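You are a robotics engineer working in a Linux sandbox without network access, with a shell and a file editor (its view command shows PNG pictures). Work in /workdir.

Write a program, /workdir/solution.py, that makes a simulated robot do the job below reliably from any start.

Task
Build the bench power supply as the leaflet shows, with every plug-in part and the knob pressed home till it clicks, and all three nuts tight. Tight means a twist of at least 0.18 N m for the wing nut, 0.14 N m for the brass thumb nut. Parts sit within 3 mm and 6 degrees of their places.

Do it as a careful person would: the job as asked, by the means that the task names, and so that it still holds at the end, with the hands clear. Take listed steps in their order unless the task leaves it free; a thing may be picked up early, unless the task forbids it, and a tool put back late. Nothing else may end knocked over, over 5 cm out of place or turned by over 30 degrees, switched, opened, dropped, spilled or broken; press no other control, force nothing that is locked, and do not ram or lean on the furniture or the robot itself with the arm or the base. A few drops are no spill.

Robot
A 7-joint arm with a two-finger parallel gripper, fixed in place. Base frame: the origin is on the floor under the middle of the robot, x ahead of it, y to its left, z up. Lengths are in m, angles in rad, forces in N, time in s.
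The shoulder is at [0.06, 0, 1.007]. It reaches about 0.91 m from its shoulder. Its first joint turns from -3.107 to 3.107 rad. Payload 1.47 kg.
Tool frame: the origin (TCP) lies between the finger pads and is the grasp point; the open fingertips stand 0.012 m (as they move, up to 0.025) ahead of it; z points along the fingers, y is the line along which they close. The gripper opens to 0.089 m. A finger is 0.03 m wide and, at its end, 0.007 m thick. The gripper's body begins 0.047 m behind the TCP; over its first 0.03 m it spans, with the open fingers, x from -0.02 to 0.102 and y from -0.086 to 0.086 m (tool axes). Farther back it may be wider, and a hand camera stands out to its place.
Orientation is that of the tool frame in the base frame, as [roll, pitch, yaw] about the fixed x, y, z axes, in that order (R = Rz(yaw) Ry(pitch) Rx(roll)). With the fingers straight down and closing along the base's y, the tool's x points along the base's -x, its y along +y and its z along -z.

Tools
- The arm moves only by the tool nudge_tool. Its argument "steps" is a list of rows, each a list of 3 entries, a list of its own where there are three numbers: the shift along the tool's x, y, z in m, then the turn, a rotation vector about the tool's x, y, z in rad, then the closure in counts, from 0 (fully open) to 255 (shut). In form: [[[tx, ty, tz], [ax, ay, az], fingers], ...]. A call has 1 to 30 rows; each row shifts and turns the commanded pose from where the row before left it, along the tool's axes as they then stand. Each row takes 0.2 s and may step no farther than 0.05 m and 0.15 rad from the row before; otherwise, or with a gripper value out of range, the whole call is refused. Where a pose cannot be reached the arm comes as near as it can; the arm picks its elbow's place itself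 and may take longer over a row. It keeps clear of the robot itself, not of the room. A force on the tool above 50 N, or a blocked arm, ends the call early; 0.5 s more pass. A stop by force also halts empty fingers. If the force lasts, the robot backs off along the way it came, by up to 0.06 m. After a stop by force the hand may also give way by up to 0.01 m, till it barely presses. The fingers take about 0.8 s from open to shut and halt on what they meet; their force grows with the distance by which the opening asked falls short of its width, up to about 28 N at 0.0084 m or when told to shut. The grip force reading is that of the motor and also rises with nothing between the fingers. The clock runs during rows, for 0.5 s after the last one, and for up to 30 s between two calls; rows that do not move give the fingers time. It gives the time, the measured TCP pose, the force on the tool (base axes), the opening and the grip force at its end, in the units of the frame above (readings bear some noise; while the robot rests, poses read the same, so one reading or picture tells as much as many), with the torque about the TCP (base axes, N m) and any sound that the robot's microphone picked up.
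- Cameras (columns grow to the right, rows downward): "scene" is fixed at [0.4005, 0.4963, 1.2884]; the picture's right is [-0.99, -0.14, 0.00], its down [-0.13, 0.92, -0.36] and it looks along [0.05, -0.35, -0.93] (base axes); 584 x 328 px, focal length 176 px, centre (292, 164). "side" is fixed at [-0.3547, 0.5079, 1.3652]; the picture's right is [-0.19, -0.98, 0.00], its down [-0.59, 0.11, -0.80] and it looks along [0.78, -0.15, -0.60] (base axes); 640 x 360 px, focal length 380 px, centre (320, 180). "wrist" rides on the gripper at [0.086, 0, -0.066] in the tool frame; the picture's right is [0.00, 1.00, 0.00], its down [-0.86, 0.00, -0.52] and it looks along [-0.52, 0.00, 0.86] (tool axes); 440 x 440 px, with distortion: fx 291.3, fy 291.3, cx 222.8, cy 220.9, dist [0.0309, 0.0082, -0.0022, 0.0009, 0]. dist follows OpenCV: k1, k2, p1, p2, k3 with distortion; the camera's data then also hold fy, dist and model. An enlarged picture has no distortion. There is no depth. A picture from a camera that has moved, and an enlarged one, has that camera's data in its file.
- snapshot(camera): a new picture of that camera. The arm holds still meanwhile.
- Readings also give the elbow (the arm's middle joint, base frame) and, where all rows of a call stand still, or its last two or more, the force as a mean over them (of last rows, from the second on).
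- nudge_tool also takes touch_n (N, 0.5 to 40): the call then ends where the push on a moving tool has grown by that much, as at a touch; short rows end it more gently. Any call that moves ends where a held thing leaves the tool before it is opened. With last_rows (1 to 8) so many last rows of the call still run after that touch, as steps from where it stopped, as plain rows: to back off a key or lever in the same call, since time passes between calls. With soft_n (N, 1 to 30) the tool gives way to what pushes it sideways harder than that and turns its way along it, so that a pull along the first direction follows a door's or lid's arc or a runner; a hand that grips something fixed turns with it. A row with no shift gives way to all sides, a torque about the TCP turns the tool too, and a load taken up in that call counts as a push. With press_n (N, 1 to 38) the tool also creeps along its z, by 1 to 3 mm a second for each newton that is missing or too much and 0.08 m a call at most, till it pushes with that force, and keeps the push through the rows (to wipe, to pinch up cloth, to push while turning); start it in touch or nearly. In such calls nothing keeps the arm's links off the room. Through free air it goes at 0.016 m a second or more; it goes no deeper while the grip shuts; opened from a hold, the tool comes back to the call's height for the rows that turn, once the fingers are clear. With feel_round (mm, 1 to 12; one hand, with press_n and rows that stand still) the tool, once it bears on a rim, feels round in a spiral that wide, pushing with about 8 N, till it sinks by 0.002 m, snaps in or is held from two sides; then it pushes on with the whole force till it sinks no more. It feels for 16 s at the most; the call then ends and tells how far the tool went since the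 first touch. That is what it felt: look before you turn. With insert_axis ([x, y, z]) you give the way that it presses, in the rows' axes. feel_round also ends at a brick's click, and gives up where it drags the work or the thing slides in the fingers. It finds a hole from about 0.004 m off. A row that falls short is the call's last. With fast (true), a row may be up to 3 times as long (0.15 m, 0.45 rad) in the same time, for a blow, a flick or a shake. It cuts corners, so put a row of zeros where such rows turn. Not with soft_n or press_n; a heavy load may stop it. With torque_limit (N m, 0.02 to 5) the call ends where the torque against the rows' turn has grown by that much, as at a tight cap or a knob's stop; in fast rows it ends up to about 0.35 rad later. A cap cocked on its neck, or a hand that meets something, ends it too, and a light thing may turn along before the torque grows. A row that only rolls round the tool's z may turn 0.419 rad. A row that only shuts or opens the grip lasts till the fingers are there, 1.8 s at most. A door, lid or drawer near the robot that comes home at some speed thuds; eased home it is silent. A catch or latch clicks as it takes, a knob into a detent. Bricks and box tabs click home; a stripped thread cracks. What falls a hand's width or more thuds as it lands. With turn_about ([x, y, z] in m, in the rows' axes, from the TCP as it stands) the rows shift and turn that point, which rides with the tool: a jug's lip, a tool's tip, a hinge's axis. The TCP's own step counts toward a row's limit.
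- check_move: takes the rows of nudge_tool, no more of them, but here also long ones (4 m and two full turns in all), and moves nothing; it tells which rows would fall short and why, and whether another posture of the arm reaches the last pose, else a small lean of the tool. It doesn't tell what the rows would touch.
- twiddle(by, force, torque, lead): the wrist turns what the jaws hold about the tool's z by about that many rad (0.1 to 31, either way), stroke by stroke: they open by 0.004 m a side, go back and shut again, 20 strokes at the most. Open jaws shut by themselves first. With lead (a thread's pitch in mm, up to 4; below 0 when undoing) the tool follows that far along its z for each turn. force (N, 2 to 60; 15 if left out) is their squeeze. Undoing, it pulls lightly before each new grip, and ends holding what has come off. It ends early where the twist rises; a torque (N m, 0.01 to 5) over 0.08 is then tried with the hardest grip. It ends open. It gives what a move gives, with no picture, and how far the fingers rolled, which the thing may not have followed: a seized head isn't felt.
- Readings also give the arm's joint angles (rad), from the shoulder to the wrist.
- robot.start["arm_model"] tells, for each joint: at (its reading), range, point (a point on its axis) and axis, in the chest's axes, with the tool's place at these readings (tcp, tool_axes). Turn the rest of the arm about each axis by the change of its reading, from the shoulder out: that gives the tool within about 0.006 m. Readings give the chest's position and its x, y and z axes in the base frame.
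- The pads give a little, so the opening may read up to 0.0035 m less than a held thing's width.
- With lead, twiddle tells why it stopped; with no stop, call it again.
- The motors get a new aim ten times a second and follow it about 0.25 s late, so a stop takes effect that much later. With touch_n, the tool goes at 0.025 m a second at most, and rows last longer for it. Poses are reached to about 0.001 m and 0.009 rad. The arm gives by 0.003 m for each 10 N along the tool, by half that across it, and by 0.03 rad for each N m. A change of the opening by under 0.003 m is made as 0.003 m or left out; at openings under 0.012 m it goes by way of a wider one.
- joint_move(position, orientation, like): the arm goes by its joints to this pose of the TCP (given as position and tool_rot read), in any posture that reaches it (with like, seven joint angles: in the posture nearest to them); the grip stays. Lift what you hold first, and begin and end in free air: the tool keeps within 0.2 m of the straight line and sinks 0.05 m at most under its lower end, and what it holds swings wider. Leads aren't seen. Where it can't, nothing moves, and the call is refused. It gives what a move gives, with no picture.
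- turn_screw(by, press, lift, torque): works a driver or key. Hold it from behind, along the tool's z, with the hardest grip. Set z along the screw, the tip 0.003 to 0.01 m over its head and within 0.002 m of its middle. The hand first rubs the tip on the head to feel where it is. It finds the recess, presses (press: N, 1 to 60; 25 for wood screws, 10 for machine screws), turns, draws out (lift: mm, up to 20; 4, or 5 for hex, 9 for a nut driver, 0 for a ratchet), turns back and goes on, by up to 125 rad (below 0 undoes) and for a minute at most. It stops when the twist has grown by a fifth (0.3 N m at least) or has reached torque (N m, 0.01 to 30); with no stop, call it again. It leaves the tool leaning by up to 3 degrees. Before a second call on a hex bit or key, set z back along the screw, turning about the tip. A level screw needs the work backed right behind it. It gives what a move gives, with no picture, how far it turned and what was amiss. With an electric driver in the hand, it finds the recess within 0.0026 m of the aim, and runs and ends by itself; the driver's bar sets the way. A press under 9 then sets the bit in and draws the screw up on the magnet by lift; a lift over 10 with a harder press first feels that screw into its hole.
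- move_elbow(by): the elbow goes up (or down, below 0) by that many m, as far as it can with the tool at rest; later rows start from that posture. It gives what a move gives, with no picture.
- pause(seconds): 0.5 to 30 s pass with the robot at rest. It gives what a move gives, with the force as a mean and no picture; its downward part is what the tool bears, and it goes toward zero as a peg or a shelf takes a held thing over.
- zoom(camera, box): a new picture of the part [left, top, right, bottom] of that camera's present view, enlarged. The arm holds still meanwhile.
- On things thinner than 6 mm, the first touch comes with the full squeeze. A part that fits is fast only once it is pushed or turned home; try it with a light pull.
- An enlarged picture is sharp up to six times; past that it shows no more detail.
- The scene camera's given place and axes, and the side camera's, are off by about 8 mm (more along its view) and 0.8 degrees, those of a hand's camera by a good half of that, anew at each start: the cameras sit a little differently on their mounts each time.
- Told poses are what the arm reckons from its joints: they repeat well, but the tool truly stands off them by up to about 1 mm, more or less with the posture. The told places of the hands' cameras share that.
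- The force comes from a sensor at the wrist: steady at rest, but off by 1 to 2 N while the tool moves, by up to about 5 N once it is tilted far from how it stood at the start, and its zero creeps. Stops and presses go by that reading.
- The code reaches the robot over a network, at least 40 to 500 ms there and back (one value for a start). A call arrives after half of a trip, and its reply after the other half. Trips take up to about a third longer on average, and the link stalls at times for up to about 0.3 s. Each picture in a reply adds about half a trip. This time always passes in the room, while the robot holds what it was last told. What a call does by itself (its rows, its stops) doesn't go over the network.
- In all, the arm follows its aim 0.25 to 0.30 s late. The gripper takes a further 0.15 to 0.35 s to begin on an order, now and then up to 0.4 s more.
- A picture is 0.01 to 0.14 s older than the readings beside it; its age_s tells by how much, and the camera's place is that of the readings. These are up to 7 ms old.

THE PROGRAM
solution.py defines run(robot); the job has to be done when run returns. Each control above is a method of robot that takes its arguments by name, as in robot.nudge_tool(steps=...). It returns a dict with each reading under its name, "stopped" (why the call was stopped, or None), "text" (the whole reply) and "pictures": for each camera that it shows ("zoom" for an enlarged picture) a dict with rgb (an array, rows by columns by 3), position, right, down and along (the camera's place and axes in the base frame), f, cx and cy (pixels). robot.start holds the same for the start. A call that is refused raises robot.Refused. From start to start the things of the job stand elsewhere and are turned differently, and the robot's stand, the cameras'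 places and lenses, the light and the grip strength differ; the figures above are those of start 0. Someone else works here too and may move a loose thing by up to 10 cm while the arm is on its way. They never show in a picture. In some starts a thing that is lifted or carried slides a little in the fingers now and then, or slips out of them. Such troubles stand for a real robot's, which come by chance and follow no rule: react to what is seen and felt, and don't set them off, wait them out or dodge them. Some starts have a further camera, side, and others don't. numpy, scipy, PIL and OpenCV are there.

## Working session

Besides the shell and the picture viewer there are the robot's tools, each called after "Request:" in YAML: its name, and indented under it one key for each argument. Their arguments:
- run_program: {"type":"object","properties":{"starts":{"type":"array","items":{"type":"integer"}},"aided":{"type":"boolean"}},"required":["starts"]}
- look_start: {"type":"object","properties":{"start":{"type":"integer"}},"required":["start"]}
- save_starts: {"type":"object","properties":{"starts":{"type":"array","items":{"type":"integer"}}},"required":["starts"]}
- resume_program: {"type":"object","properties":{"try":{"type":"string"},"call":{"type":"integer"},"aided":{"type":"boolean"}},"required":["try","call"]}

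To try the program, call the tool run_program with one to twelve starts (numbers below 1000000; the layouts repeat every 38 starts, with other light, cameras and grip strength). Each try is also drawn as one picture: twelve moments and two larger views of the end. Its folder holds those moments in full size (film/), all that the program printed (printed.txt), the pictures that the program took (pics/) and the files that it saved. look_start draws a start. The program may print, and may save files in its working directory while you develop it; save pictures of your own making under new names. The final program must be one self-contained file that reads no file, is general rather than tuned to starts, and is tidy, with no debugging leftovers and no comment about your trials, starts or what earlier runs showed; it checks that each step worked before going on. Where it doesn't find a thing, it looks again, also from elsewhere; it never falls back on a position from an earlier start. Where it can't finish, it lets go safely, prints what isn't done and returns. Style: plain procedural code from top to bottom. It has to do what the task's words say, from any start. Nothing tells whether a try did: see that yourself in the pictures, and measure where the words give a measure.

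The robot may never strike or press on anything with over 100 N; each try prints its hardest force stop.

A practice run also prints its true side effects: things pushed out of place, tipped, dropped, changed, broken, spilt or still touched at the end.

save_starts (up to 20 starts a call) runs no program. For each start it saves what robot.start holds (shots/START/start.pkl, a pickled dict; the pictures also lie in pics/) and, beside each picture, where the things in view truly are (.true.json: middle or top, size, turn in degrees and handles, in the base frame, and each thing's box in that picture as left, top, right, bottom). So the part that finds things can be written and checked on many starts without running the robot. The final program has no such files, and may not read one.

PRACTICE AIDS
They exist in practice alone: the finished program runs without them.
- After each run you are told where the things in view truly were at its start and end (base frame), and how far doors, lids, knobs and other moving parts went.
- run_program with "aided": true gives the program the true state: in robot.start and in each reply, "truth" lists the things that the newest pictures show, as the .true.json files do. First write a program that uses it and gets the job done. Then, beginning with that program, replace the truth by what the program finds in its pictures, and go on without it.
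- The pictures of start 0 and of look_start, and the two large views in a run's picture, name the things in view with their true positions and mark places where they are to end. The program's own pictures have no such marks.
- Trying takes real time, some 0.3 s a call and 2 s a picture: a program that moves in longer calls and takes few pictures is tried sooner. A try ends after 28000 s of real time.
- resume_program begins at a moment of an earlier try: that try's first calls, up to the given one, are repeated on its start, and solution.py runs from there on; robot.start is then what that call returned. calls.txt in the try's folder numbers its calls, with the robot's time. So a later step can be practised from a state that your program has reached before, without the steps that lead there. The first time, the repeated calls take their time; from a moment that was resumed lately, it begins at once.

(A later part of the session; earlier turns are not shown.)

```bash
cd /workdir; cat src/e_arm.py; cat src/h_hand.py
```

```text
# ---------------------------------------------------------------- the arm

class Setback(Exception):
    """A step did not work; the message says what was seen or felt."""


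class NoWay(Setback):
    """The arm cannot get to a pose."""


def arm_model(start):
    model, chest = start['arm_model'], np.array(start['chest position'])
    return dict(at=np.array(model['at']), range=np.array(model['range']),
                points=(np.array(model['point']) + chest) * 1000, axes=unit(model['axis']),
                tool=told_pose(start))


def told_pose(reply):
    return frame(np.array(reply['position']) * 1000,
                 Rotation.from_euler('xyz', reply['tool_rot']).as_matrix())


def tool_pose(job):
    return inverse(job['bench']) @ job['tool']


def shoulder(job):
    return apply(inverse(job['bench']), job['arm']['points'][0])


def forward(job, angles):
    """The tool's pose and each joint's point and axis, in the bench frame."""
    arm, pose = job['arm'], inverse(job['bench'])
    turns = Rotation.from_rotvec(arm['axes'] * (angles - arm['at'])[:, None]).as_matrix()
    points, axes = np.zeros((7, 3)), np.zeros((7, 3))
    for i, (point, rotation) in enumerate(zip(arm['points'], turns)):
        points[i], axes[i] = apply(pose, point), pose[:3, :3] @ arm['axes'][i]
        pose = pose @ frame(point - rotation @ point, rotation)
    return pose @ arm['tool'], points, axes


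def posture(job, pose, spare=0.15, fold=3.14):
    """Joint angles for the pose with the elbow up and clear of the room, or None. The elbow folds
    no further than this, and keeps some angle to spare when stretched, as does the last joint."""
    x, y = apply(job['bench'], pose[:3, 3] - 250 * pose[:3, 2])[:2] - job['arm']['points'][0, :2]
    angles = np.array([np.arctan2(y, x), 0.0, 0.0, 1.7, 0.0, 1.2, 0.0])
    low, high = job['arm']['range'].T + [[0.08], [-0.08]]
    low[[3, 4, 6]], high[[3, 4, 6]] = (0.35 + spare, -2.2, -9), (fold, 2.2, 9)
    now = forward(job, angles)[0]
    relative = now[:3, :3].T @ swing(pose[:3, 2], now[:3, 2]) @ pose[:3, :3]
    angles[6] = np.arctan2(relative[1, 0], relative[0, 0])
    for _ in range(30):
        now, points, axes = forward(job, angles)
        error = np.r_[(pose - now)[:3, 3] / 300, rotation_vector(pose[:3, :3] @ now[:3, :3].T)]
        if np.linalg.norm(error) < 1e-3:
            angles[6] = (angles[6] + np.pi) % (2 * np.pi) - np.pi
            links = np.vstack([np.linspace(points[3], points[5], 6), points[6]])
            clear = (links[:, 2] - 60 > height_at(job['skyline'], links)).all()
            return angles if clear and abs(angles[6]) < 2.93 - spare else None
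        slopes = np.vstack([np.cross(axes, now[:3, 3] - points).T / 300, axes.T]) * [1, 1, 0.3, 1, 1, 1, 1]
        step = slopes.T @ np.linalg.solve(slopes @ slopes.T + 3e-4 * np.eye(6), error)
        step[2] *= 0.3
        angles = np.clip(angles + step * min(1.0, 0.5 / np.abs(step).max()), low, high)
    return None


def counts(gap):
    return int(np.clip(round(255 * (1 - gap / OPEN)), 0, 255))


def rows_through(job, poses, stride, sweep=0.14):
    rows, last = [], job['aim']
    for pose in poses:
        shift, spin = (pose - last)[:3, 3], rotation_vector(last[:3, :3].T @ pose[:3, :3])
        count = int(max(np.linalg.norm(shift) / stride, np.linalg.norm(spin) / sweep)) + 1
        for k in range(count):
            axes = last[:3, :3] @ Rotation.from_rotvec(spin * k / count).as_matrix()
            rows.append([(axes.T @ shift / count / 1000).tolist(), (spin / count).tolist(),
                         counts(job['gap'])])
        last = pose
    return rows


def listen(job, reply):
    """Takes in the readings, counts the clicks, and notices if the held part has left the fingers."""
    part = job['held']
    job.update(reply=reply, tool=shifted(told_pose(reply), job['offset']))
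    job['clicks'] += any(line.startswith('heard') and ('snap' in line or 'click' in line)
                         for line in reply['text'].splitlines())
    if part and ('left the tool' in (reply['stopped'] or '')
                 or reply['finger_gap'] * 1000 < job['move']['width'] / 2):
        lose(part, apply(tool_pose(job) @ job['in_hand'], part['shape']['middle']))
        job.update(held=None, aim=tool_pose(job))
        raise Setback(f'the {part["name"]} slipped out of the fingers')


def nudge(job, rows, **options):
    """Runs the rows and keeps track of the commanded pose; gives the reason for a stop, or None."""
    for first in range(0, len(rows), 30):
        start = job['aim']
        listen(job, job['robot'].nudge_tool(steps=rows[first:first + 30], **options))
        for shift, spin, _ in rows[first:first + 30]:
            job['aim'] = job['aim'] @ twist(np.r_[np.multiply(shift, 1000), spin])
        if job['reply']['stopped'] or 'press_n' in options:
            way = UP if 'press_n' in options else unit((inverse(start) @ job['aim'])[:3, 3])
            way = job['aim'][:3, :3] @ options.get('insert_axis', way)
            job['aim'] = shifted(job['aim'], way * ((tool_pose(job) - job['aim'])[:3, 3] @ way))
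            mend_aim(job, 0.0 if 'now the measured' in (job['reply']['stopped'] or '') else 2.0)
            return job['reply']['stopped']
    return None


def mend_aim(job, play=0.65):
    """The motors follow the aim in steps of 1 mm along the base's axes and of half a degree. Where
    the tool is further from the aim than that explains, the aim is brought nearer to it."""
    axes, error = job['bench'][:3, :3], inverse(job['aim']) @ tool_pose(job)
    shift, spin = axes @ (tool_pose(job) - job['aim'])[:3, 3], rotation_vector(error)
    shift = np.where(np.abs(shift) > play, shift - 0.4 * play * np.sign(shift), 0)
    spin *= max(0, 1 - 0.005 / np.linalg.norm(spin)) if np.linalg.norm(spin) > 0.0075 else 0
    job['aim'] = shifted(job['aim'], shift @ axes) @ twist(np.r_[0, 0, 0, spin])


def still(job, count=1):
    return [[[0, 0, 0], [0, 0, 0], counts(job['gap'])]] * count


def travel(job, *poses, stride=40.0):
    """Straight moves through free air, which have to arrive."""
    stopped = nudge(job, rows_through(job, poses, stride) + still(job))
    if stopped:
        raise Setback(f'the move was stopped: {stopped}')
    mend_aim(job, 1.2)
    if np.linalg.norm((tool_pose(job) - poses[-1])[:3, 3]) > 12:
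        raise Setback('the arm fell short of its aim')


def set_gap(job, gap):
    """Opens or shuts the fingers; gives the opening that they come to."""
    job['gap'] = gap
    nudge(job, still(job, 2))
    return job['reply']['finger_gap'] * 1000


def swing_to(job, pose, angles):
    """A move by the joints, high over the bench; gives whether the arm found a way."""
    told = shifted(job['bench'] @ pose, -job['offset'])
    try:
        reply = job['robot'].joint_move(
            position=(told[:3, 3] / 1000).tolist(), like=angles.tolist(),
            orientation=Rotation.from_matrix(told[:3, :3]).as_euler('xyz').tolist())
    except job['robot'].Refused:
        debug('REFUSED', angles, job['reply']['joint angles'])
        return False
    listen(job, reply)
    job['aim'] = tool_pose(job) if reply['stopped'] else pose
    if reply['stopped']:
        raise Setback(f'the move was stopped: {reply["stopped"]}')
    return True


def hand_points(job):
    gap = job['reply']['finger_gap'] * 1000
    points = [finger_points(gap, gap), BODY_POINTS]
    if job['held']:
        points.append(apply(job['in_hand'], job['held']['shape']['edges'][::4, :3]))
    return np.vstack(points)


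def ways_to(job, goal, angles):
    """Tool poses from here to the goal: as the joints swing, in a straight line, and densely on that line."""
    start, now = job['aim'], np.array(job['reply']['joint angles'])
    count = int(max(np.linalg.norm((goal - start)[:2, 3]) / 36, np.abs(angles - now).sum() / 0.3,
                    np.abs(angles - now).max() / 0.13)) + 2
    arc = np.array([forward(job, between)[0] for between in np.linspace(now, angles, count)])
    line = arc.copy()
    line[:, :3, 3] = np.linspace(start[:3, 3], goal[:3, 3], count)
    line[0], line[-1] = start, goal
    return arc, line, np.array([shifted(a, (b - a)[:3, 3] * share)
                                for a, b in zip(line, line[1:]) for share in (0, 0.33, 0.67, 1)])


def glide(job, goal, angles, maps):
    """Goes to the pose on a straight, low line, if the arm can; gives whether it did."""
    _, line, dense = ways_to(job, goal, angles)
    room = headroom(maps[9.0], dense, hand_points(job))
    if room.min() < 10:
        line[:, 2, 3] = (dense[:, 2, 3] + 14 - room).max()
    line[1:-1, 2, 3] = np.maximum(line[1:-1, 2, 3], line[[0, -1], 2, 3].min())
    rows = rows_through(job, line[::-1][::len(line) // 14 + 1][::-1], 1000.0, 3.0)
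    if 'would fall short' in job['robot'].check_move(steps=rows):
        return False
    for leg in ([line[0]], line[1:], [goal]):
        if len(leg) > 1 or abs((leg[0] - job['aim'])[2, 3]) > 1:
            travel(job, *leg)
    return True


def rise_for_swing(job, goal, maps):
    """Lifts the hand till its swing to the goal, raised alike, clears all; gives how far. The arm's
    posture changes as it rises, so the swing is then reckoned anew."""
    lift = 0.0
    for spare in (0, 20):
        angles = posture(job, raised(goal, lift), 0.0)
        if angles is not None:
            arc, _, dense = ways_to(job, raised(goal, lift), angles)
            wanting = 45 - headroom(maps[9.0], np.concatenate([arc, dense]), hand_points(job)).min()
            if wanting > spare:
                debug('  lift', spare, round(wanting)) if spare else None
                travel(job, raised(job['aim'], wanting))
                lift += wanting
    return lift


def go(job, goal, maps):
    """Up, across and down to a pose. A load is carried low if it can be. Where the arm finds no
    way by its joints, it swings part of the way and does the rest in a line."""
    angles, now = posture(job, goal, 0.0), np.array(job['reply']['joint angles'])
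    if angles is None:
        raise NoWay('the pose is out of reach')
    if (job['held'] or np.abs(angles - now).max() < 0.25) and glide(job, goal, angles, maps):
        return
    lift = rise_for_swing(job, goal, maps)
    if swing_to(job, raised(goal, lift), angles):
        return travel(job, goal) if lift > 0 else None
    for share in (0.8, 0.5):
        part_way = now + (angles - now) * share
        if swing_to(job, raised(forward(job, part_way)[0], lift), part_way):
            break
    if not glide(job, goal, angles, maps):
        raise NoWay('the arm finds no way to the pose')


# ---------------------------------------------------------------- taking and putting down

def creep(job, pose, back, heights, touch=4.0):
    """Closes in on a pose by stages, from the side of back, until the tool touches something.
    Gives how far short of the pose the tool stands, and whether it touched."""
    for height in heights:
        goal = shifted(pose, back * height)
        for _ in range(2):
            before = tool_pose(job)
            stride = np.clip(np.linalg.norm((goal - before)[:3, 3]) / 5, 1.0, 4.0)
            stopped = nudge(job, rows_through(job, [goal], stride), touch_n=touch)
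            debug('  creep', height, np.round((tool_pose(job) - goal)[:3, 3], 2), np.round(np.degrees(rotation_vector(tool_pose(job)[:3, :3] @ goal[:3, :3].T)), 2), job['reply']['ft_force'], stopped and stopped[:25])
            if not stopped or height == heights[-1]:
                break
        if stopped:
            break
        mend_aim(job)
    return float((tool_pose(job) - pose)[:3, 3] @ back), bool(stopped)


def look_closely(job, move):
    """Finds the part anew on the way down to it."""
    part = move['part']
    middle, radius = middle_of(part), part['shape']['radius']
    job['gap'] = move['gaps'][0]
    above = shifted(move['tool'], 25 * move['normal'])
    if posture(job, raised(above, HOVER - 25)) is None:
        above = raised(move['tool'], 25)
    part['failed'].append(move['tool'][:3, :3])
    go(job, raised(above, HOVER - 25), height_maps(job))
    views = [look(job, middle, radius + 40)]
    travel(job, raised(above, 22))
    views.append(look(job, middle, radius + 12))
    found = find_part(job, part, views, middle[:2] - 35, middle[:2] + 35)
    debug_found('close', job, part, found, views)
    if not convincing(job, part, found, max(0.5, 0.59 - 0.03 * part['misses'])):
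        part['misses'] += 1
        lose(part, middle)
        raise Setback(f'the {part["name"]} is not where it was seen')
    part['failed'].pop()
    note_pose(job, part, found['pose'])


def approach(job, part):
    """Brings the hand over the part, or over one in its way; gives the move."""
    move = choose_move(job, part)
    for _ in range(3):
        debug_move(move)
        look_closely(job, move)
        planned, move = move, choose_move(job, part)
        change = inverse(planned['tool']) @ move['tool']
        if move['part'] is planned['part'] and np.linalg.norm(change[:3, 3]) < 25 and np.trace(change[:3, :3]) > 2.8:
            debug_move(move)
            return move
    part, before = move['part'], move['part']['pose']
    look_closely(job, move)
    if not inside(solids_of([part]), apply(before, part['shape']['hull']), 1.5).all():
        raise Setback(f'the views of the {part["name"]} do not agree')
    part['pose'] = before
    return move


def drag(job, move):
    """Draws a part away from what hems it in, with a light push on its top."""
    part = move['part']
    travel(job, raised(move['tool'], 10))
    short, touched = creep(job, move['tool'], UP, (5, -3), 2.5)
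    if touched and short < 3:
        way = job['aim'][:3, :3].T @ (move['end'] - move['tool'])[:3, 3]
        nudge(job, [[(way / 10000).tolist(), [0, 0, 0], counts(0.0)]] * 10, press_n=3)
        part['pose'] = move['pose']
    debug('  dragged', short, touched)
    travel(job, raised(job['aim'], 20), stride=8.0)


def pose_in_hand(shape, before, tool, view, margin):
    """How a held shape sits between the pads, the share of its edges that agree, and whether it has
    slid. One picture tells little of its distance and pitch, so a slide has to be the better
    account of it by the margin."""
    middle = apply(before, shape['middle'])
    sight = unit(middle - LENS[:3, 3])

    def change(pose, start):
        moved_by = inverse(tool) @ pose @ inverse(start)
        return apply(moved_by, middle) - middle, rotation_vector(moved_by)

    def fitted(start, reaches, firmness):
        def between_pads(pose):
            shift, spin = change(pose, start)
            return np.r_[firmness * shift @ sight, 0.5 * shift[1], spin * (100, 15 * firmness, 100)]

        pose = fit_edges(shape, tool @ start, [view], reaches, belief=between_pads)
        return pose, edge_share(shape, pose, [view])

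    def oddness(shift, spin):
        return np.linalg.norm(shift * (0.01, 0.02, 0.005), axis=-1) + 0.15 * spin

    def worth(fit):
        shift, spin = change(fit[0], before)
        return fit[1] - oddness(shift, np.linalg.norm(spin))

    kept, share = max((fitted(before, (reach, 0.6, 0.5, 0.4), 40) for reach in (0.7, 1.5)), key=worth)
    if share < 0.96 - margin:
        slides = lattice(np.arange(-36, 37) * 0.35, np.arange(-2, 3) * 0.35, np.arange(-4, 5) * 2.5)
        slides = slides @ np.array([np.cross((0, 1, 0), sight), (0, 1, 0), sight])
        pitches = np.arange(-30, 31, 2.0)
        turned = [frame(middle, turn((0, 1, 0), pitch)) @ frame(-middle) @ before for pitch in pitches]
        scores = scan_edges(shape, tool @ turned, slides @ tool[:3, :3].T, view)
        scores = scores / max(scores.max(), 1e-6) - oddness(slides, np.radians(np.abs(pitches))[:, None])
        starts = [before]
        for _ in range(6):
            i, j = np.unravel_index(scores.argmax(), scores.shape)
            starts.append(shifted(turned[i], slides[j]))
            scores[np.ix_(np.abs(pitches - pitches[i]) < 3, np.linalg.norm(slides - slides[j], axis=1) < 1.5)] = -9
        slid = max((fitted(start, (0.8, 0.6, 0.5, 0.4), 0.7) for start in starts), key=worth)
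        if worth(slid) > worth((kept, share)) + margin:
            return inverse(tool) @ slid[0], slid[1], True
    return inverse(tool) @ kept, share, False


def check_hold(job, margin=0.08):
    """Measures how the held part sits between the pads, in case it has slid. Gives the view, or
    None if other things hide most of the part."""
    part, before = job['held'], job['in_hand']
    shape, pose = part['shape'], tool_pose(job) @ before
    middle = apply(pose, shape['middle'])
    view = look(job, middle, shape['radius'] + 14)
    in_the_open = len(outline(shape, pose, view, view['screens'])[0])
    view['screens'] += near(FURNITURE + solids_of(others(job)), (middle + view['camera'][:3, 3]) / 2, 60)
    if len(outline(shape, pose, view, view['screens'])[0]) <= 0.4 * in_the_open:
        debug('  hidden in hand')
        return None
    in_hand, edges, slid = pose_in_hand(job['likeness'], before, tool_pose(job), view, margin)
    debug_found('SLID' if slid else 'held' if margin < 0.1 else 'ref', job, part, dict(pose=tool_pose(job) @ in_hand, edges=edges, colour=0, flat=True), [view], tool_pose(job) @ before, tool_pose(job))
    if edges < 0.45:
        raise Setback(f'the {part["name"]} does not sit in the fingers as it should')
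    job.update(in_hand=in_hand, slid=job['slid'] or slid)
    return view


def grip(job, move):
    """Goes down round the part and shuts the fingers; notes how the part looks between them."""
    part, normal, width = move['part'], move['normal'], move['width']
    tool, pose = move['tool'], part['pose']
    low_wing = part['name'] == 'wing nut' and abs(pose[2, 2]) < 0.7
    top = (apply(pose, part['shape']['corners']) @ normal).max()
    depth = top - (apply(tool, finger_points(width, move['gaps'][0])) @ normal).min()
    job['gap'] = move['gaps'][0]
    travel(job, shifted(tool, normal * (depth + 12)))
    short, touched = creep(job, tool, normal, (depth + 4, 3, -6 if low_wing else 0), 3.0)
    if short > 3:
        raise Setback(f'a finger met something {short:.0f} mm short of the grasp')
    if touched and not low_wing:
        travel(job, shifted(job['aim'], normal))
    gap = set_gap(job, width - part['shape']['squeeze'])
    debug('  grip', width, gap, job['reply']['grip_force'], job['reply']['ft_force'], 'short', round(short, 2), touched)
    if not max(width - 4.5, width / 2) < gap < width + 2.5:
        part['misfits'] += [width] * (gap > 1)
        raise Setback(f'the fingers closed to {gap:.0f} mm instead of {width:.0f} mm')
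    job.update(held=part, move=move, likeness=part['shape'], slid=False, in_hand=inverse(tool_pose(job)) @ pose)
    job['in_hand'][1, 3] = (inverse(tool) @ pose)[1, 3]
    view = check_hold(job, 0.22)
    if view:
        job['likeness'] = as_seen(part['shape'], tool_pose(job) @ job['in_hand'], view)


def draw_out(job, way):
    """Draws the held part away; one that sticks in its holder is eased out with a steady pull."""
    goal = shifted(job['aim'], way * 14)
    if creep(job, goal, -way, (0,), 20.0)[0] > 5:
        nudge(job, still(job, 8), press_n=16, soft_n=3, insert_axis=(job['aim'][:3, :3].T @ way).tolist())
        debug_rep(job, 'pull')
        job['slid'] = True
        if (goal - tool_pose(job))[:3, 3] @ way > 5:
            raise Setback(f'the {job["held"]["name"]} does not come away')


def take(job, move):
    """Grips the part and lifts it clear. If that fails it is left where it is, to be sought anew."""
    part = move['part']
    middle = middle_of(part)
    try:
        grip(job, move)
        draw_out(job, move['normal'])
    except Setback:
        part['failed'].append(move['tool'][:3, :3])
        lose(part, middle)
        job['held'] = None
        set_gap(job, max(move['gaps'][0], job['reply']['finger_gap'] * 1000 + 3))
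        raise


def end_of(job, move):
    """The tool's pose that brings the held part, as it now sits, to the goal of the move, and
    how far above that pose the hand has to stop."""
    end, maps = move['pose'] @ inverse(job['in_hand']), height_maps(job)
    for drop in move['drop'] + np.arange(5.0):
        if np.isfinite(crowding(maps, raised(end, drop + 0.7), move['width'], SLACKS[1])):
            if posture(job, end, 0.0) is not None:
                return end, drop
    raise Setback(f'the {move["part"]["name"]} has slid too far in the fingers')


def release(job, gap):
    """Opens the fingers and lifts them clear of the part."""
    part = job['held']
    part['pose'], job['held'] = tool_pose(job) @ job['in_hand'], None
    set_gap(job, gap)
    top = apply(part['pose'], part['shape']['corners'])[:, 2].max()
    rise = top + 8 - apply(tool_pose(job), finger_points(gap, gap))[:, 2].min()
    travel(job, raised(job['aim'], max(rise, 8)), stride=8.0)


def lay_down(job, move, end):
    """Lowers the held part till it stands on the plate, and lets go of it."""
    part = move['part']
    short, _ = creep(job, end, UP, (5, -6 if job['slid'] else -3))
    debug('  down', round(short, 2), _)
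    if short > (8 if job['slid'] else 4):
        job['felt'].append(rod(60, (0, 45), 'any', at=apply(end @ job['in_hand'], part['shape']['middle'])[:2]))
        raise Setback(f'the {part["name"]} met something {short:.0f} mm above the plate')
    release(job, move['gaps'][1])
    note_pose(job, part, part['pose'])


def set_down(job, move):
    """Stands or lays the held part on the plate."""
    go(job, raised(move['end'], 18), height_maps(job))
    check_hold(job)
    lay_down(job, move, raised(*end_of(job, move)))


def put_aside(job):
    """Lays the held part on a free spot the way it was taken up, to take it anew."""
    part, move, maps = job['held'], job['move'], height_maps(job)
    goals = holder_goals(part, maps) if in_holder(part['pose']) else []
    goals += resting_goals(job, part, maps, [part['pose'][:3, :3]], 'shift', 0.3)
    ends = np.array([raised(goal['pose'], goal['drop']) for goal in goals]).reshape(-1, 4, 4) @ inverse(job['in_hand'])
    risks = (np.minimum(crowding(maps, ends, move['width'], SLACKS[0]), 1) + [goal['risk'] for goal in goals]
             - 0.01 * np.sum(ends[:, :3, :3] * tool_pose(job)[:3, :3], (1, 2)))
    for i in np.argsort(risks):
        if strain(job, ends[i], {}) < 0.2:
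            aside = dict(move, **goals[i], end=ends[i], gaps=[move['width'] + 2 * SLACKS[0]] * 2)
            if aside['purpose'] == 'hold':
                return put_in_holder(job, aside)
            go(job, raised(ends[i], 30), maps)
            return lay_down(job, aside, ends[i])
    raise Setback('there is no free spot to put it on')
```

```bash
cd /workdir; cat src/i_mount.py; cat src/j_job.py; cat src/z_main.py; cat tmp/replay.py
```

```text
# ---------------------------------------------------------------- fitting the parts

# For each nut: the width gripped, the opening that clears it, the twist that it needs and the
# twist that it is given (N m), and the angle of the steps that draw it up.
NUTS = {'wing nut': (3.0, 42.0, 0.18, 0.29, 0.1), 'thumb nut': (19.8, 25.5, 0.14, 0.21, 0.3)}


def follow_plate(job, shape, pose):
    """How a fixed shape is seen to lie from here, against where it is thought to be. The plate
    creeps under pushes, so the bench frame takes up half of what is seen."""
    view, middle, screens = look(job), tool_pose(job)[:3, 3], solids_of(others(job))
    if job['held']:
        screens += moved(job['held']['shape']['solids'], tool_pose(job) @ job['in_hand'])

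    def belief(other):
        error = other @ inverse(pose)
        return np.r_[(apply(error, middle) - middle) * 0.5, rotation_vector(error) * (1000, 1000, 100)]

    shifts = lattice(*[np.arange(-12, 13) * 0.5] * 2, [0])
    scores = scan_edges(shape, [pose], shifts, view, screens)[0]
    starts = (pose, shifted(pose, shifts[scores.argmax()]))
    fits = [fit_edges(shape, start, [view], (1.5, 1.0, 0.8, 0.7), screens, belief) for start in starts]
    confirmed, length, found = max(((*edge_support(shape, fit, [view], screens), fit) for fit in fits),
                                   key=lambda rated: rated[0])
    error = found @ inverse(pose)
    debug('  local', np.round(apply(error, middle) - middle, 2), np.round(np.degrees(rotation_vector(error)), 2), round(confirmed), round(length))
    debug_shot('local', view, shape, found, screens)
    if confirmed < max(40, 0.45 * length):
        return frame()
    half = frame(middle, turn(UP, np.degrees(rotation_vector(error)[2]) / 2)) @ frame(-middle)
    half = shifted(half, (apply(error, middle) - middle) * (0.5, 0.5, 0))
    move_frame(job, half)
    return inverse(half) @ error


def press(job, force, rows=6, **options):
    """Pushes down and eases off again. Under load the arm skids outward; it is aimed against that."""
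    inward = unit((shoulder(job) - tool_pose(job)[:3, 3]) * [1, 1, 0])
    way = (job['aim'][:3, :3].T @ unit(0.2 * inward * (force > 12) - UP)).tolist()
    nudge(job, still(job, rows), press_n=force, insert_axis=way, **options)
    debug_rep(job, 'press %s %s' % (force, options))
    nudge(job, still(job, 5), press_n=2, insert_axis=way)
    debug_rep(job, 'ease')


def lower_in(job, move, entry, slack):
    """Lowers the held part to within slack of the goal of the move; it meets its stud, socket or
    holder at entry above that goal. Where it stands on the rim it is felt in, or aimed anew."""
    part, holding, clicks = move['part'], move['purpose'] == 'hold', job['clicks']
    first = entry - (0 if holding else part['shape']['corners'][:, 2].min())
    for attempt in range(3):
        go(job, raised(move['pose'] @ inverse(job['in_hand']), first + 12), height_maps(job))
        check_hold(job)
        end, drop = end_of(job, move)
        end = follow_plate(job, *((job['holders'], frame()) if holding else (job['sockets'], job['board']))) @ end
        travel(job, raised(end, first + 8))
        short, _ = creep(job, end, UP, (first + 4, max(entry + 2, drop + 3), drop or -2.5))
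        depth = max(slack, drop + min(slack, 2.5))
        if depth < short < entry + 0.5:
            short, _ = creep(job, end, UP, (drop or -2.5,), 8.0)
        if depth < short < entry + 3.5:
            press(job, 9, feel_round=2.0 + attempt)
        *aside, short = (tool_pose(job) - end)[:3, 3]
        debug('  in', attempt, round(short, 2), 'drop', drop, np.round(aside, 2))
        if (short <= depth or job['clicks'] > clicks) and np.linalg.norm(aside) < 5:
            return
        creep(job, raised(job['aim'], max(first + 4 - short, 3)), -UP, (0,), 12.0)
        if job['slid'] and attempt:
            break
    raise Setback(f'the {part["name"]} does not go into its place')


def put_in_holder(job, move):
    lower_in(job, move, 6.0, 1.8)
    release(job, move['gaps'][1])
    move['part']['pose'][2, 3] = move['pose'][2, 3]


def mount(job, move):
    """Brings the held part onto its stud or into its socket; a plug is pressed home at once."""
    part, clicks = move['part'], job['clicks']
    if part['fixing'] == 'screw':
        lower_in(job, dict(move, pose=raised(move['pose'], -2.5)), 2.5, 1.7)
        if (move['pose'] - tool_pose(job) @ job['in_hand'])[2, 3] > 5.5 and not job['slid']:
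            raise Setback(f'the {part["name"]} slid down its stud and caught no thread')
    else:
        lower_in(job, move, part['entry'], part['shape']['slack'] if part['fixing'] == 'plug' else 2.5)
    for options in (dict(soft_n=3), dict(feel_round=2.0)):
        if part['fixing'] == 'plug' and move['drop'] == 0 and job['clicks'] == clicks:
            press(job, 23, **options)
    release(job, move['gaps'][1])
    part.update(placed=True, done=part['fixing'] == 'plug' and job['clicks'] > clicks)
    part['pose'] = seated_pose(job, part, part['pose'], part['fixing'] == 'screw')


def seated_pose(job, part, pose, keep_height=False):
    """The part's pose on its seat that is nearest to this pose."""
    seat = job['board'] @ part['seat']
    if keep_height:
        seat[2, 3] = pose[2, 3]
    if part['shape']['spins'] and part['shape']['symmetry']:
        return seat @ frame(axes=turn(UP, np.degrees(np.arctan2(pose[1, 0], pose[0, 0]))))
    return max(spun(part['shape'], seat), key=lambda like: like[:3, 0] @ pose[:3, 0])


def stand_over(job, part, height, gap, yaws):
    """Brings the fingers, pointing down and this far apart, over the part's axis, turned to it by
    one of the yaws; gives the tool's pose with their tips at the height on the part."""
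    maps, job['gap'] = height_maps(job, part), gap
    tools = np.array([part['pose'] @ frame(UP * (height + tip_depth(gap)), turn(UP, yaw) @ DOWN) for yaw in yaws])
    risks = np.minimum(crowding(maps, tools, gap, 1.0), 1) - 0.02 * tools[:, :3, 0] @ tool_pose(job)[:3, 0]
    for tool in tools[np.argsort(risks)]:
        if posture(job, tool) is not None:
            go(job, raised(tool, part['shape']['corners'][:, 2].max() - height + 10), height_maps(job))
            return follow_plate(job, job['sockets'], job['board']) @ tool
    raise Setback(f'the {part["name"]} is out of reach')


def push_home(job, part):
    """Presses a plug that stands in its socket with the shut fingertips, till it clicks."""
    clicks = job['clicks']
    tool = stand_over(job, part, part['shape']['corners'][:, 2].max(), 0.0, (0, 90, 180, 270))
    if not creep(job, tool, UP, (6, -3))[1]:
        raise Setback(f'the {part["name"]} is not felt in its socket')
    for force in (26, 36):
        if job['clicks'] == clicks:
            press(job, force)
    high = (tool_pose(job) - tool)[2, 3]
    debug('  pushed', round(high, 2), job['clicks'] - clicks)
    travel(job, raised(tool, 15), stride=8.0)
    if job['clicks'] == clicks and not -1.2 < high < 0.7:
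        part.update(pose=raised(part['pose'], high), placed=False)
        raise Setback(f'the {part["name"]} did not click; it stands {high:.1f} mm high')


def roll(job, angle, lift=0.0, **options):
    count = int(abs(angle) / 0.4) + 1
    row = [[0, 0, -lift / count / 1000], [0, 0, angle / count], counts(job['gap'])]
    return nudge(job, [row] * count, **options)


def grip_nut(job, part):
    """Shuts the fingers on the nut; gives the twist that was read with nothing in them."""
    width, idle = NUTS[part['name']][0], job['reply']['wrist_torque'][2]
    gap = set_gap(job, 0.0)
    if not max(width - 4.5, 1) < gap < width + 3:
        raise Setback(f'the fingers closed to {gap:.0f} mm on the {part["name"]}')
    return idle


def tighten(job, part):
    """Turns a nut by small steps at first and wherever it resists, and by long strokes while it runs
    freely. The fingers follow the wings down; a thumb nut is taken just above the panel."""
    width, clear, needed, wanted, step = NUTS[part['name']]
    winged, rise = part['shape']['symmetry'] > 0, (part['pose'] - job['board'] @ part['seat'])[2, 3]
    tool = stand_over(job, part, 10 if winged else 3.5 - rise, clear, range(0, 360, 180 if winged else 30))
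    tool = raised(tool, tip_depth(width) - tip_depth(clear))
    if creep(job, tool, UP, (4, 0), 3.0)[0] > 3:
        raise Setback(f'a finger met something at the {part["name"]}')
    idle, twists, turned = [grip_nut(job, part)], [0.0, 0.11], 0.0
    in_hand = inverse(tool_pose(job)) @ part['pose']
    while sorted(twists)[-2] < wanted and turned < 75 and len(twists) < 60:
        room = 2.3 - job['reply']['joint angles'][6]
        if room < 0.4:
            set_gap(job, clear)
            mend_aim(job)
            roll(job, -np.pi if winged else -4.6, 0.0 if winged else (tool - job['aim'])[2, 3])
            idle.append(grip_nut(job, part))
        elif max(twists[-4:]) > 0.05:
            roll(job, step)
            twists.append(job['reply']['wrist_torque'][2] - np.mean(idle))
        else:
            turned += room
            if roll(job, room, press_n=2, torque_limit=0.11):
                twists.append(0.11)
        debug_rep(job, 'turn %.1f' % turned)
        part['pose'] = seated_pose(job, part, tool_pose(job) @ in_hand, True)
    set_gap(job, clear)
    travel(job, raised(tool_pose(job), 25), stride=8.0)
    reached = sorted(twists)[-2]
    debug('  twists', np.array(twists), np.array(idle), round(reached, 3))
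    if reached < needed + 0.04:
        raise Setback(f'the {part["name"]} took a twist of only {reached:.2f} N m')
    part['pose'] = seated_pose(job, part, part['pose'])


def seen_on_seat(job, part, views):
    """What merit() makes of the part on its stud or in its socket, if the views show it there."""
    shape, screens = part['shape'], moved(SOCKETS, job['board']) + solids_of(others(job, part))
    if not views:
        return None
    seats = spun(shape, job['board'] @ part['seat'])[:12 if shape['spins'] and shape['symmetry'] else 1]
    seats = seats if part['pose'] is None else [seated_pose(job, part, part['pose'])]
    shifts = lattice(*[np.arange(-3, 4) * 0.4] * 2, np.arange(-1.5, part['entry'], 0.4))
    scores = sum(scan_edges(shape, seats, shifts, view, near(screens, seats[0][:3, 3], 60)) for view in views)
    i, j = np.unravel_index((scores * (1 - np.abs(shifts) @ (0.03, 0.03, 0.01))).argmax(), scores.shape)
    start = shifted(seats[i], shifts[j])

    def guided(pose):
        return np.r_[(pose - start)[:3, 3] * (2, 2, 0.5), level(pose) / 30]

    pose = fit_edges(shape, start, views, (1.2, 0.8, 0.6), screens, guided)
    expect_others(job, part, views)
    found = merit(shape, pose, views, screens)
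    debug_found('seat', job, part, found, views, start)
    debug('  rise', round(pose[2, 3] - seats[0][2, 3], 2))
    return found if found['edges'] > (0.5 if found['colour'] > -0.3 else 0.63) else None


def confirm(job, part):
    """Checks by eye that the part lies on its seat, from more sides if there is doubt."""
    seat = job['board'] @ part['seat']
    middle, radius = apply(seat, part['shape']['middle']), part['shape']['radius']
    views = []
    for bearing in (None, 90, -90):
        if bearing is None:
            travel(job, raised(job['aim'], 25))
        else:
            go_to_see(job, middle, 150 + radius, bearing, 35, height_maps(job))
        views.append(look(job, middle, radius + 12))
        found = seen_on_seat(job, part, views)
        if found and abs(found['pose'][2, 3] - seat[2, 3]) < 2:
            return
    if not found:
        raise Setback(f'the {part["name"]} is not seen on its seat')
    part.update(pose=found['pose'], placed=part['fixing'] == 'screw')
    raise Setback(f'the {part["name"]} stands {part["pose"][2, 3] - seat[2, 3]:.0f} mm above its seat')


# ---------------------------------------------------------------- the job

PATIENCE = 12


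def review(job, views):
    """Finds the loose parts in the views anew, as any of them may have been moved."""
    for part in job['parts']:
        shown = [] if part['pose'] is None or part['placed'] else seeing(views, middle_of(part))
        if len(shown) > 1:
            expect_others(job, part, shown)
            found = rate(job, part, part['pose'], shown, False)
            if not convincing(job, part, found, 0.55):
                found = find_part(job, part, views, middle_of(part)[:2] - 120, middle_of(part)[:2] + 120)
                debug_found('review', job, part, found, views)
                if convincing(job, part, found, 0.55):
                    note_pose(job, part, found['pose'])
    job['felt'] = []


def search(job, part):
    """Looks for a part round the place where it was last, then all over the desk from more sides."""
    last, seat = part['last'], part['seat'][:3, 3]
    bearings = np.roll([(-90, 90), (0, 180), (-135, 45), (-45, 135)], -part['searches'], 0)
    part.update(searches=part['searches'] + 1, sought=True)
    nearby = [np.clip(last * (1, 1, 0), (-330, 40, 0), (520, 170, 0))]
    for number, (zones, sides) in enumerate(zip([nearby, ZONES, FAR_ZONES, FAR_ZONES], bearings)):
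        views = [view for middle in zones for view in survey_views(job, middle, sides)]
        on_seat = np.linalg.norm((last - seat)[:2]) < 30 and seen_on_seat(job, part, seeing(views, seat))
        finds = [find_part(job, part, views, *bounds) for bounds in ((last[:2] - 50, last[:2] + 50), DESK)]
        for f in finds: debug_found('search', job, part, f, views)
        finds = [found for found in finds if convincing(job, part, found, 0.58 - 0.045 * number)]
        found = max(finds, key=lambda found: found['total'], default=None)
        if on_seat and (not found or on_seat['total'] > 0.8 * found['total']):
            part.update(pose=on_seat['pose'], placed=True)
        elif found:
            note_pose(job, part, found['pose'])
        if part['pose'] is not None:
            return review(job, views)
    raise Setback(f'the {part["name"]} is nowhere to be seen')


def rise_clear(job):
    """Lifts the hand straight up, gently at first, till nothing is near it."""
    job['aim'] = tool_pose(job)
    rise = np.clip(15 - headroom(height_maps(job)[9.0], job['aim'], hand_points(job)), 15, 90)
    if creep(job, raised(job['aim'], rise), -UP, (0,), 12.0)[1]:
        raise Setback('the hand is held back')


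def let_go(job):
    """After a setback: puts down what is held and gets the open hand clear."""
    part = job['held']
    if part:
        try:
            rise_clear(job)
            put_aside(job)
        except Setback as setback:
            print(f'While putting the {part["name"]} down: {setback}')
            if job['held']:
                job['held'] = None
                lose(part, apply(tool_pose(job) @ job['in_hand'], part['shape']['middle']))
    gap = job['reply']['finger_gap'] * 1000
    if job['gap'] < max(gap - 1, 1):
        set_gap(job, gap + 6)
    rise_clear(job)


def next_step(job, part):
    """Does the next thing that the part needs. Any part that is lost is sought first."""
    lost = [p for p in job['parts'] if p['pose'] is None and (p is part or not p['sought'])]
    if lost:
        search(job, lost[0])
    elif not part['placed']:
        move = approach(job, part)
        if move['purpose'] == 'drag':
            return drag(job, move)
        take(job, move)
        move['part']['shifts'] += move['purpose'] == 'shift'
        move['part']['failed'].append(move['end'][:3, :3])
        {'mount': mount, 'hold': put_in_holder}.get(move['purpose'], set_down)(job, move)
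        move['part']['failed'].pop()
    else:
        try:
            for step in {'plug': [push_home], 'screw': [tighten, confirm], 'slide': [confirm]}[part['fixing']]:
                step(job, part)
        except Setback:
            if part['placed']:
                lose(part, middle_of(part))
            raise
        part['done'] = True


def fit(job, part):
    """Takes a part through all its steps, and starts anew from what is seen after each setback."""
    setbacks, upset, job['floor'] = 0, False, floor_of(job)
    for _ in range(45):
        try:
            if upset:
                let_go(job)
            next_step(job, part)
            upset = False
        except (Setback, job['robot'].Refused, ValueError) as setback:
            debug('SETBACK', part['name'], setback, '' if isinstance(setback, Setback) else 'CRASH ' + __import__('traceback').format_exc()); debug_save(job, 'setback')
            print(f'{part["name"]}: {setback}')
            setbacks, upset = setbacks + 1, True
        if part['done']:
            debug_save(job, part['name'])
            return
        if setbacks == PATIENCE:
            break
    raise Setback(f'the {part["name"]} could not be fitted')


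def finish(job):
    """Lets go, lifts the hand well clear and tells what is not done."""
    try:
        let_go(job)
        travel(job, raised(job['aim'], 60))
    except (Setback, job['robot'].Refused) as setback:
        print(f'While drawing back: {setback}')
    missing = [part['name'] for part in job['parts'] if not part['done']]
    print('Not done: ' + ', '.join(missing) if missing else 'The power supply is built.')


def run(robot):
    job = new_job(robot)
    try:
        find_bench(job)
        calibrate(job)
        survey(job)
        for part in job['parts']:
            fit(job, part)
    except Exception as trouble:
        print(f'Stopped: {trouble}')
    finish(job)
import sys,glob,os,json,pickle,cv2,numpy as np
sys.path.insert(0,'/workdir/tmp')
import final_035 as S
from scipy.spatial.transform import Rotation
np.set_printoptions(suppress=True,precision=2,linewidth=200)
class Fake:
    class Refused(Exception): pass
    def __init__(s,run,start):
        s.start=pickle.load(open(f'/workdir/shots/{start}/start.pkl','rb')); s.r=dict(s.start,stopped=None,text='')
        s.fs=[f for n,f in sorted((int(os.path.basename(f).split('_')[0]),f) for f in glob.glob(f'/workdir/runs/{run}/pics/*_zoom.png'))]; s.i=0; s.job=None
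    def seek(s,n):
        s.i=[int(os.path.basename(f).split('_')[0]) for f in s.fs].index(n)
    def pic(s,i):
        f=s.fs[i]; return dict(json.load(open(f[:-3]+'json')),rgb=cv2.imread(f)[...,::-1].copy())
    def zoom(s,**k):
        s.i+=1; return dict(s.r,pictures=dict(zoom=s.pic(s.i-1)))
    def check_move(s,**k): return dict(text='')
    def joint_move(s,position,orientation,like):
        s.r=dict(s.r,position=position,tool_rot=orientation); s.r['joint angles']=like; return s.r
    def nudge_tool(s,steps,**k):
        p=S.told_pose(s.r)
        for a,b,c in steps: p=p@S.twist(np.r_[np.multiply(a,1000),b])
        s.r=dict(s.r,position=(p[:3,3]/1000).tolist(),tool_rot=Rotation.from_matrix(p[:3,:3]).as_euler('xyz').tolist()); return s.r
if __name__=='__main__':
    r=Fake('035_start56',56); job=S.new_job(r)
    S.find_bench(job); print(r.i); S.calibrate(job); print(r.i); S.survey(job); print(r.i, r.fs[r.i])
    print(job['bench'],job['board'],job['mount'],job['offset'])
    for p in job['parts']: print(p['name'],None if p['pose'] is None else S.middle_of(p))
    job['robot']=None; pickle.dump(job,open('/workdir/tmp/job56.pkl','wb'))
```

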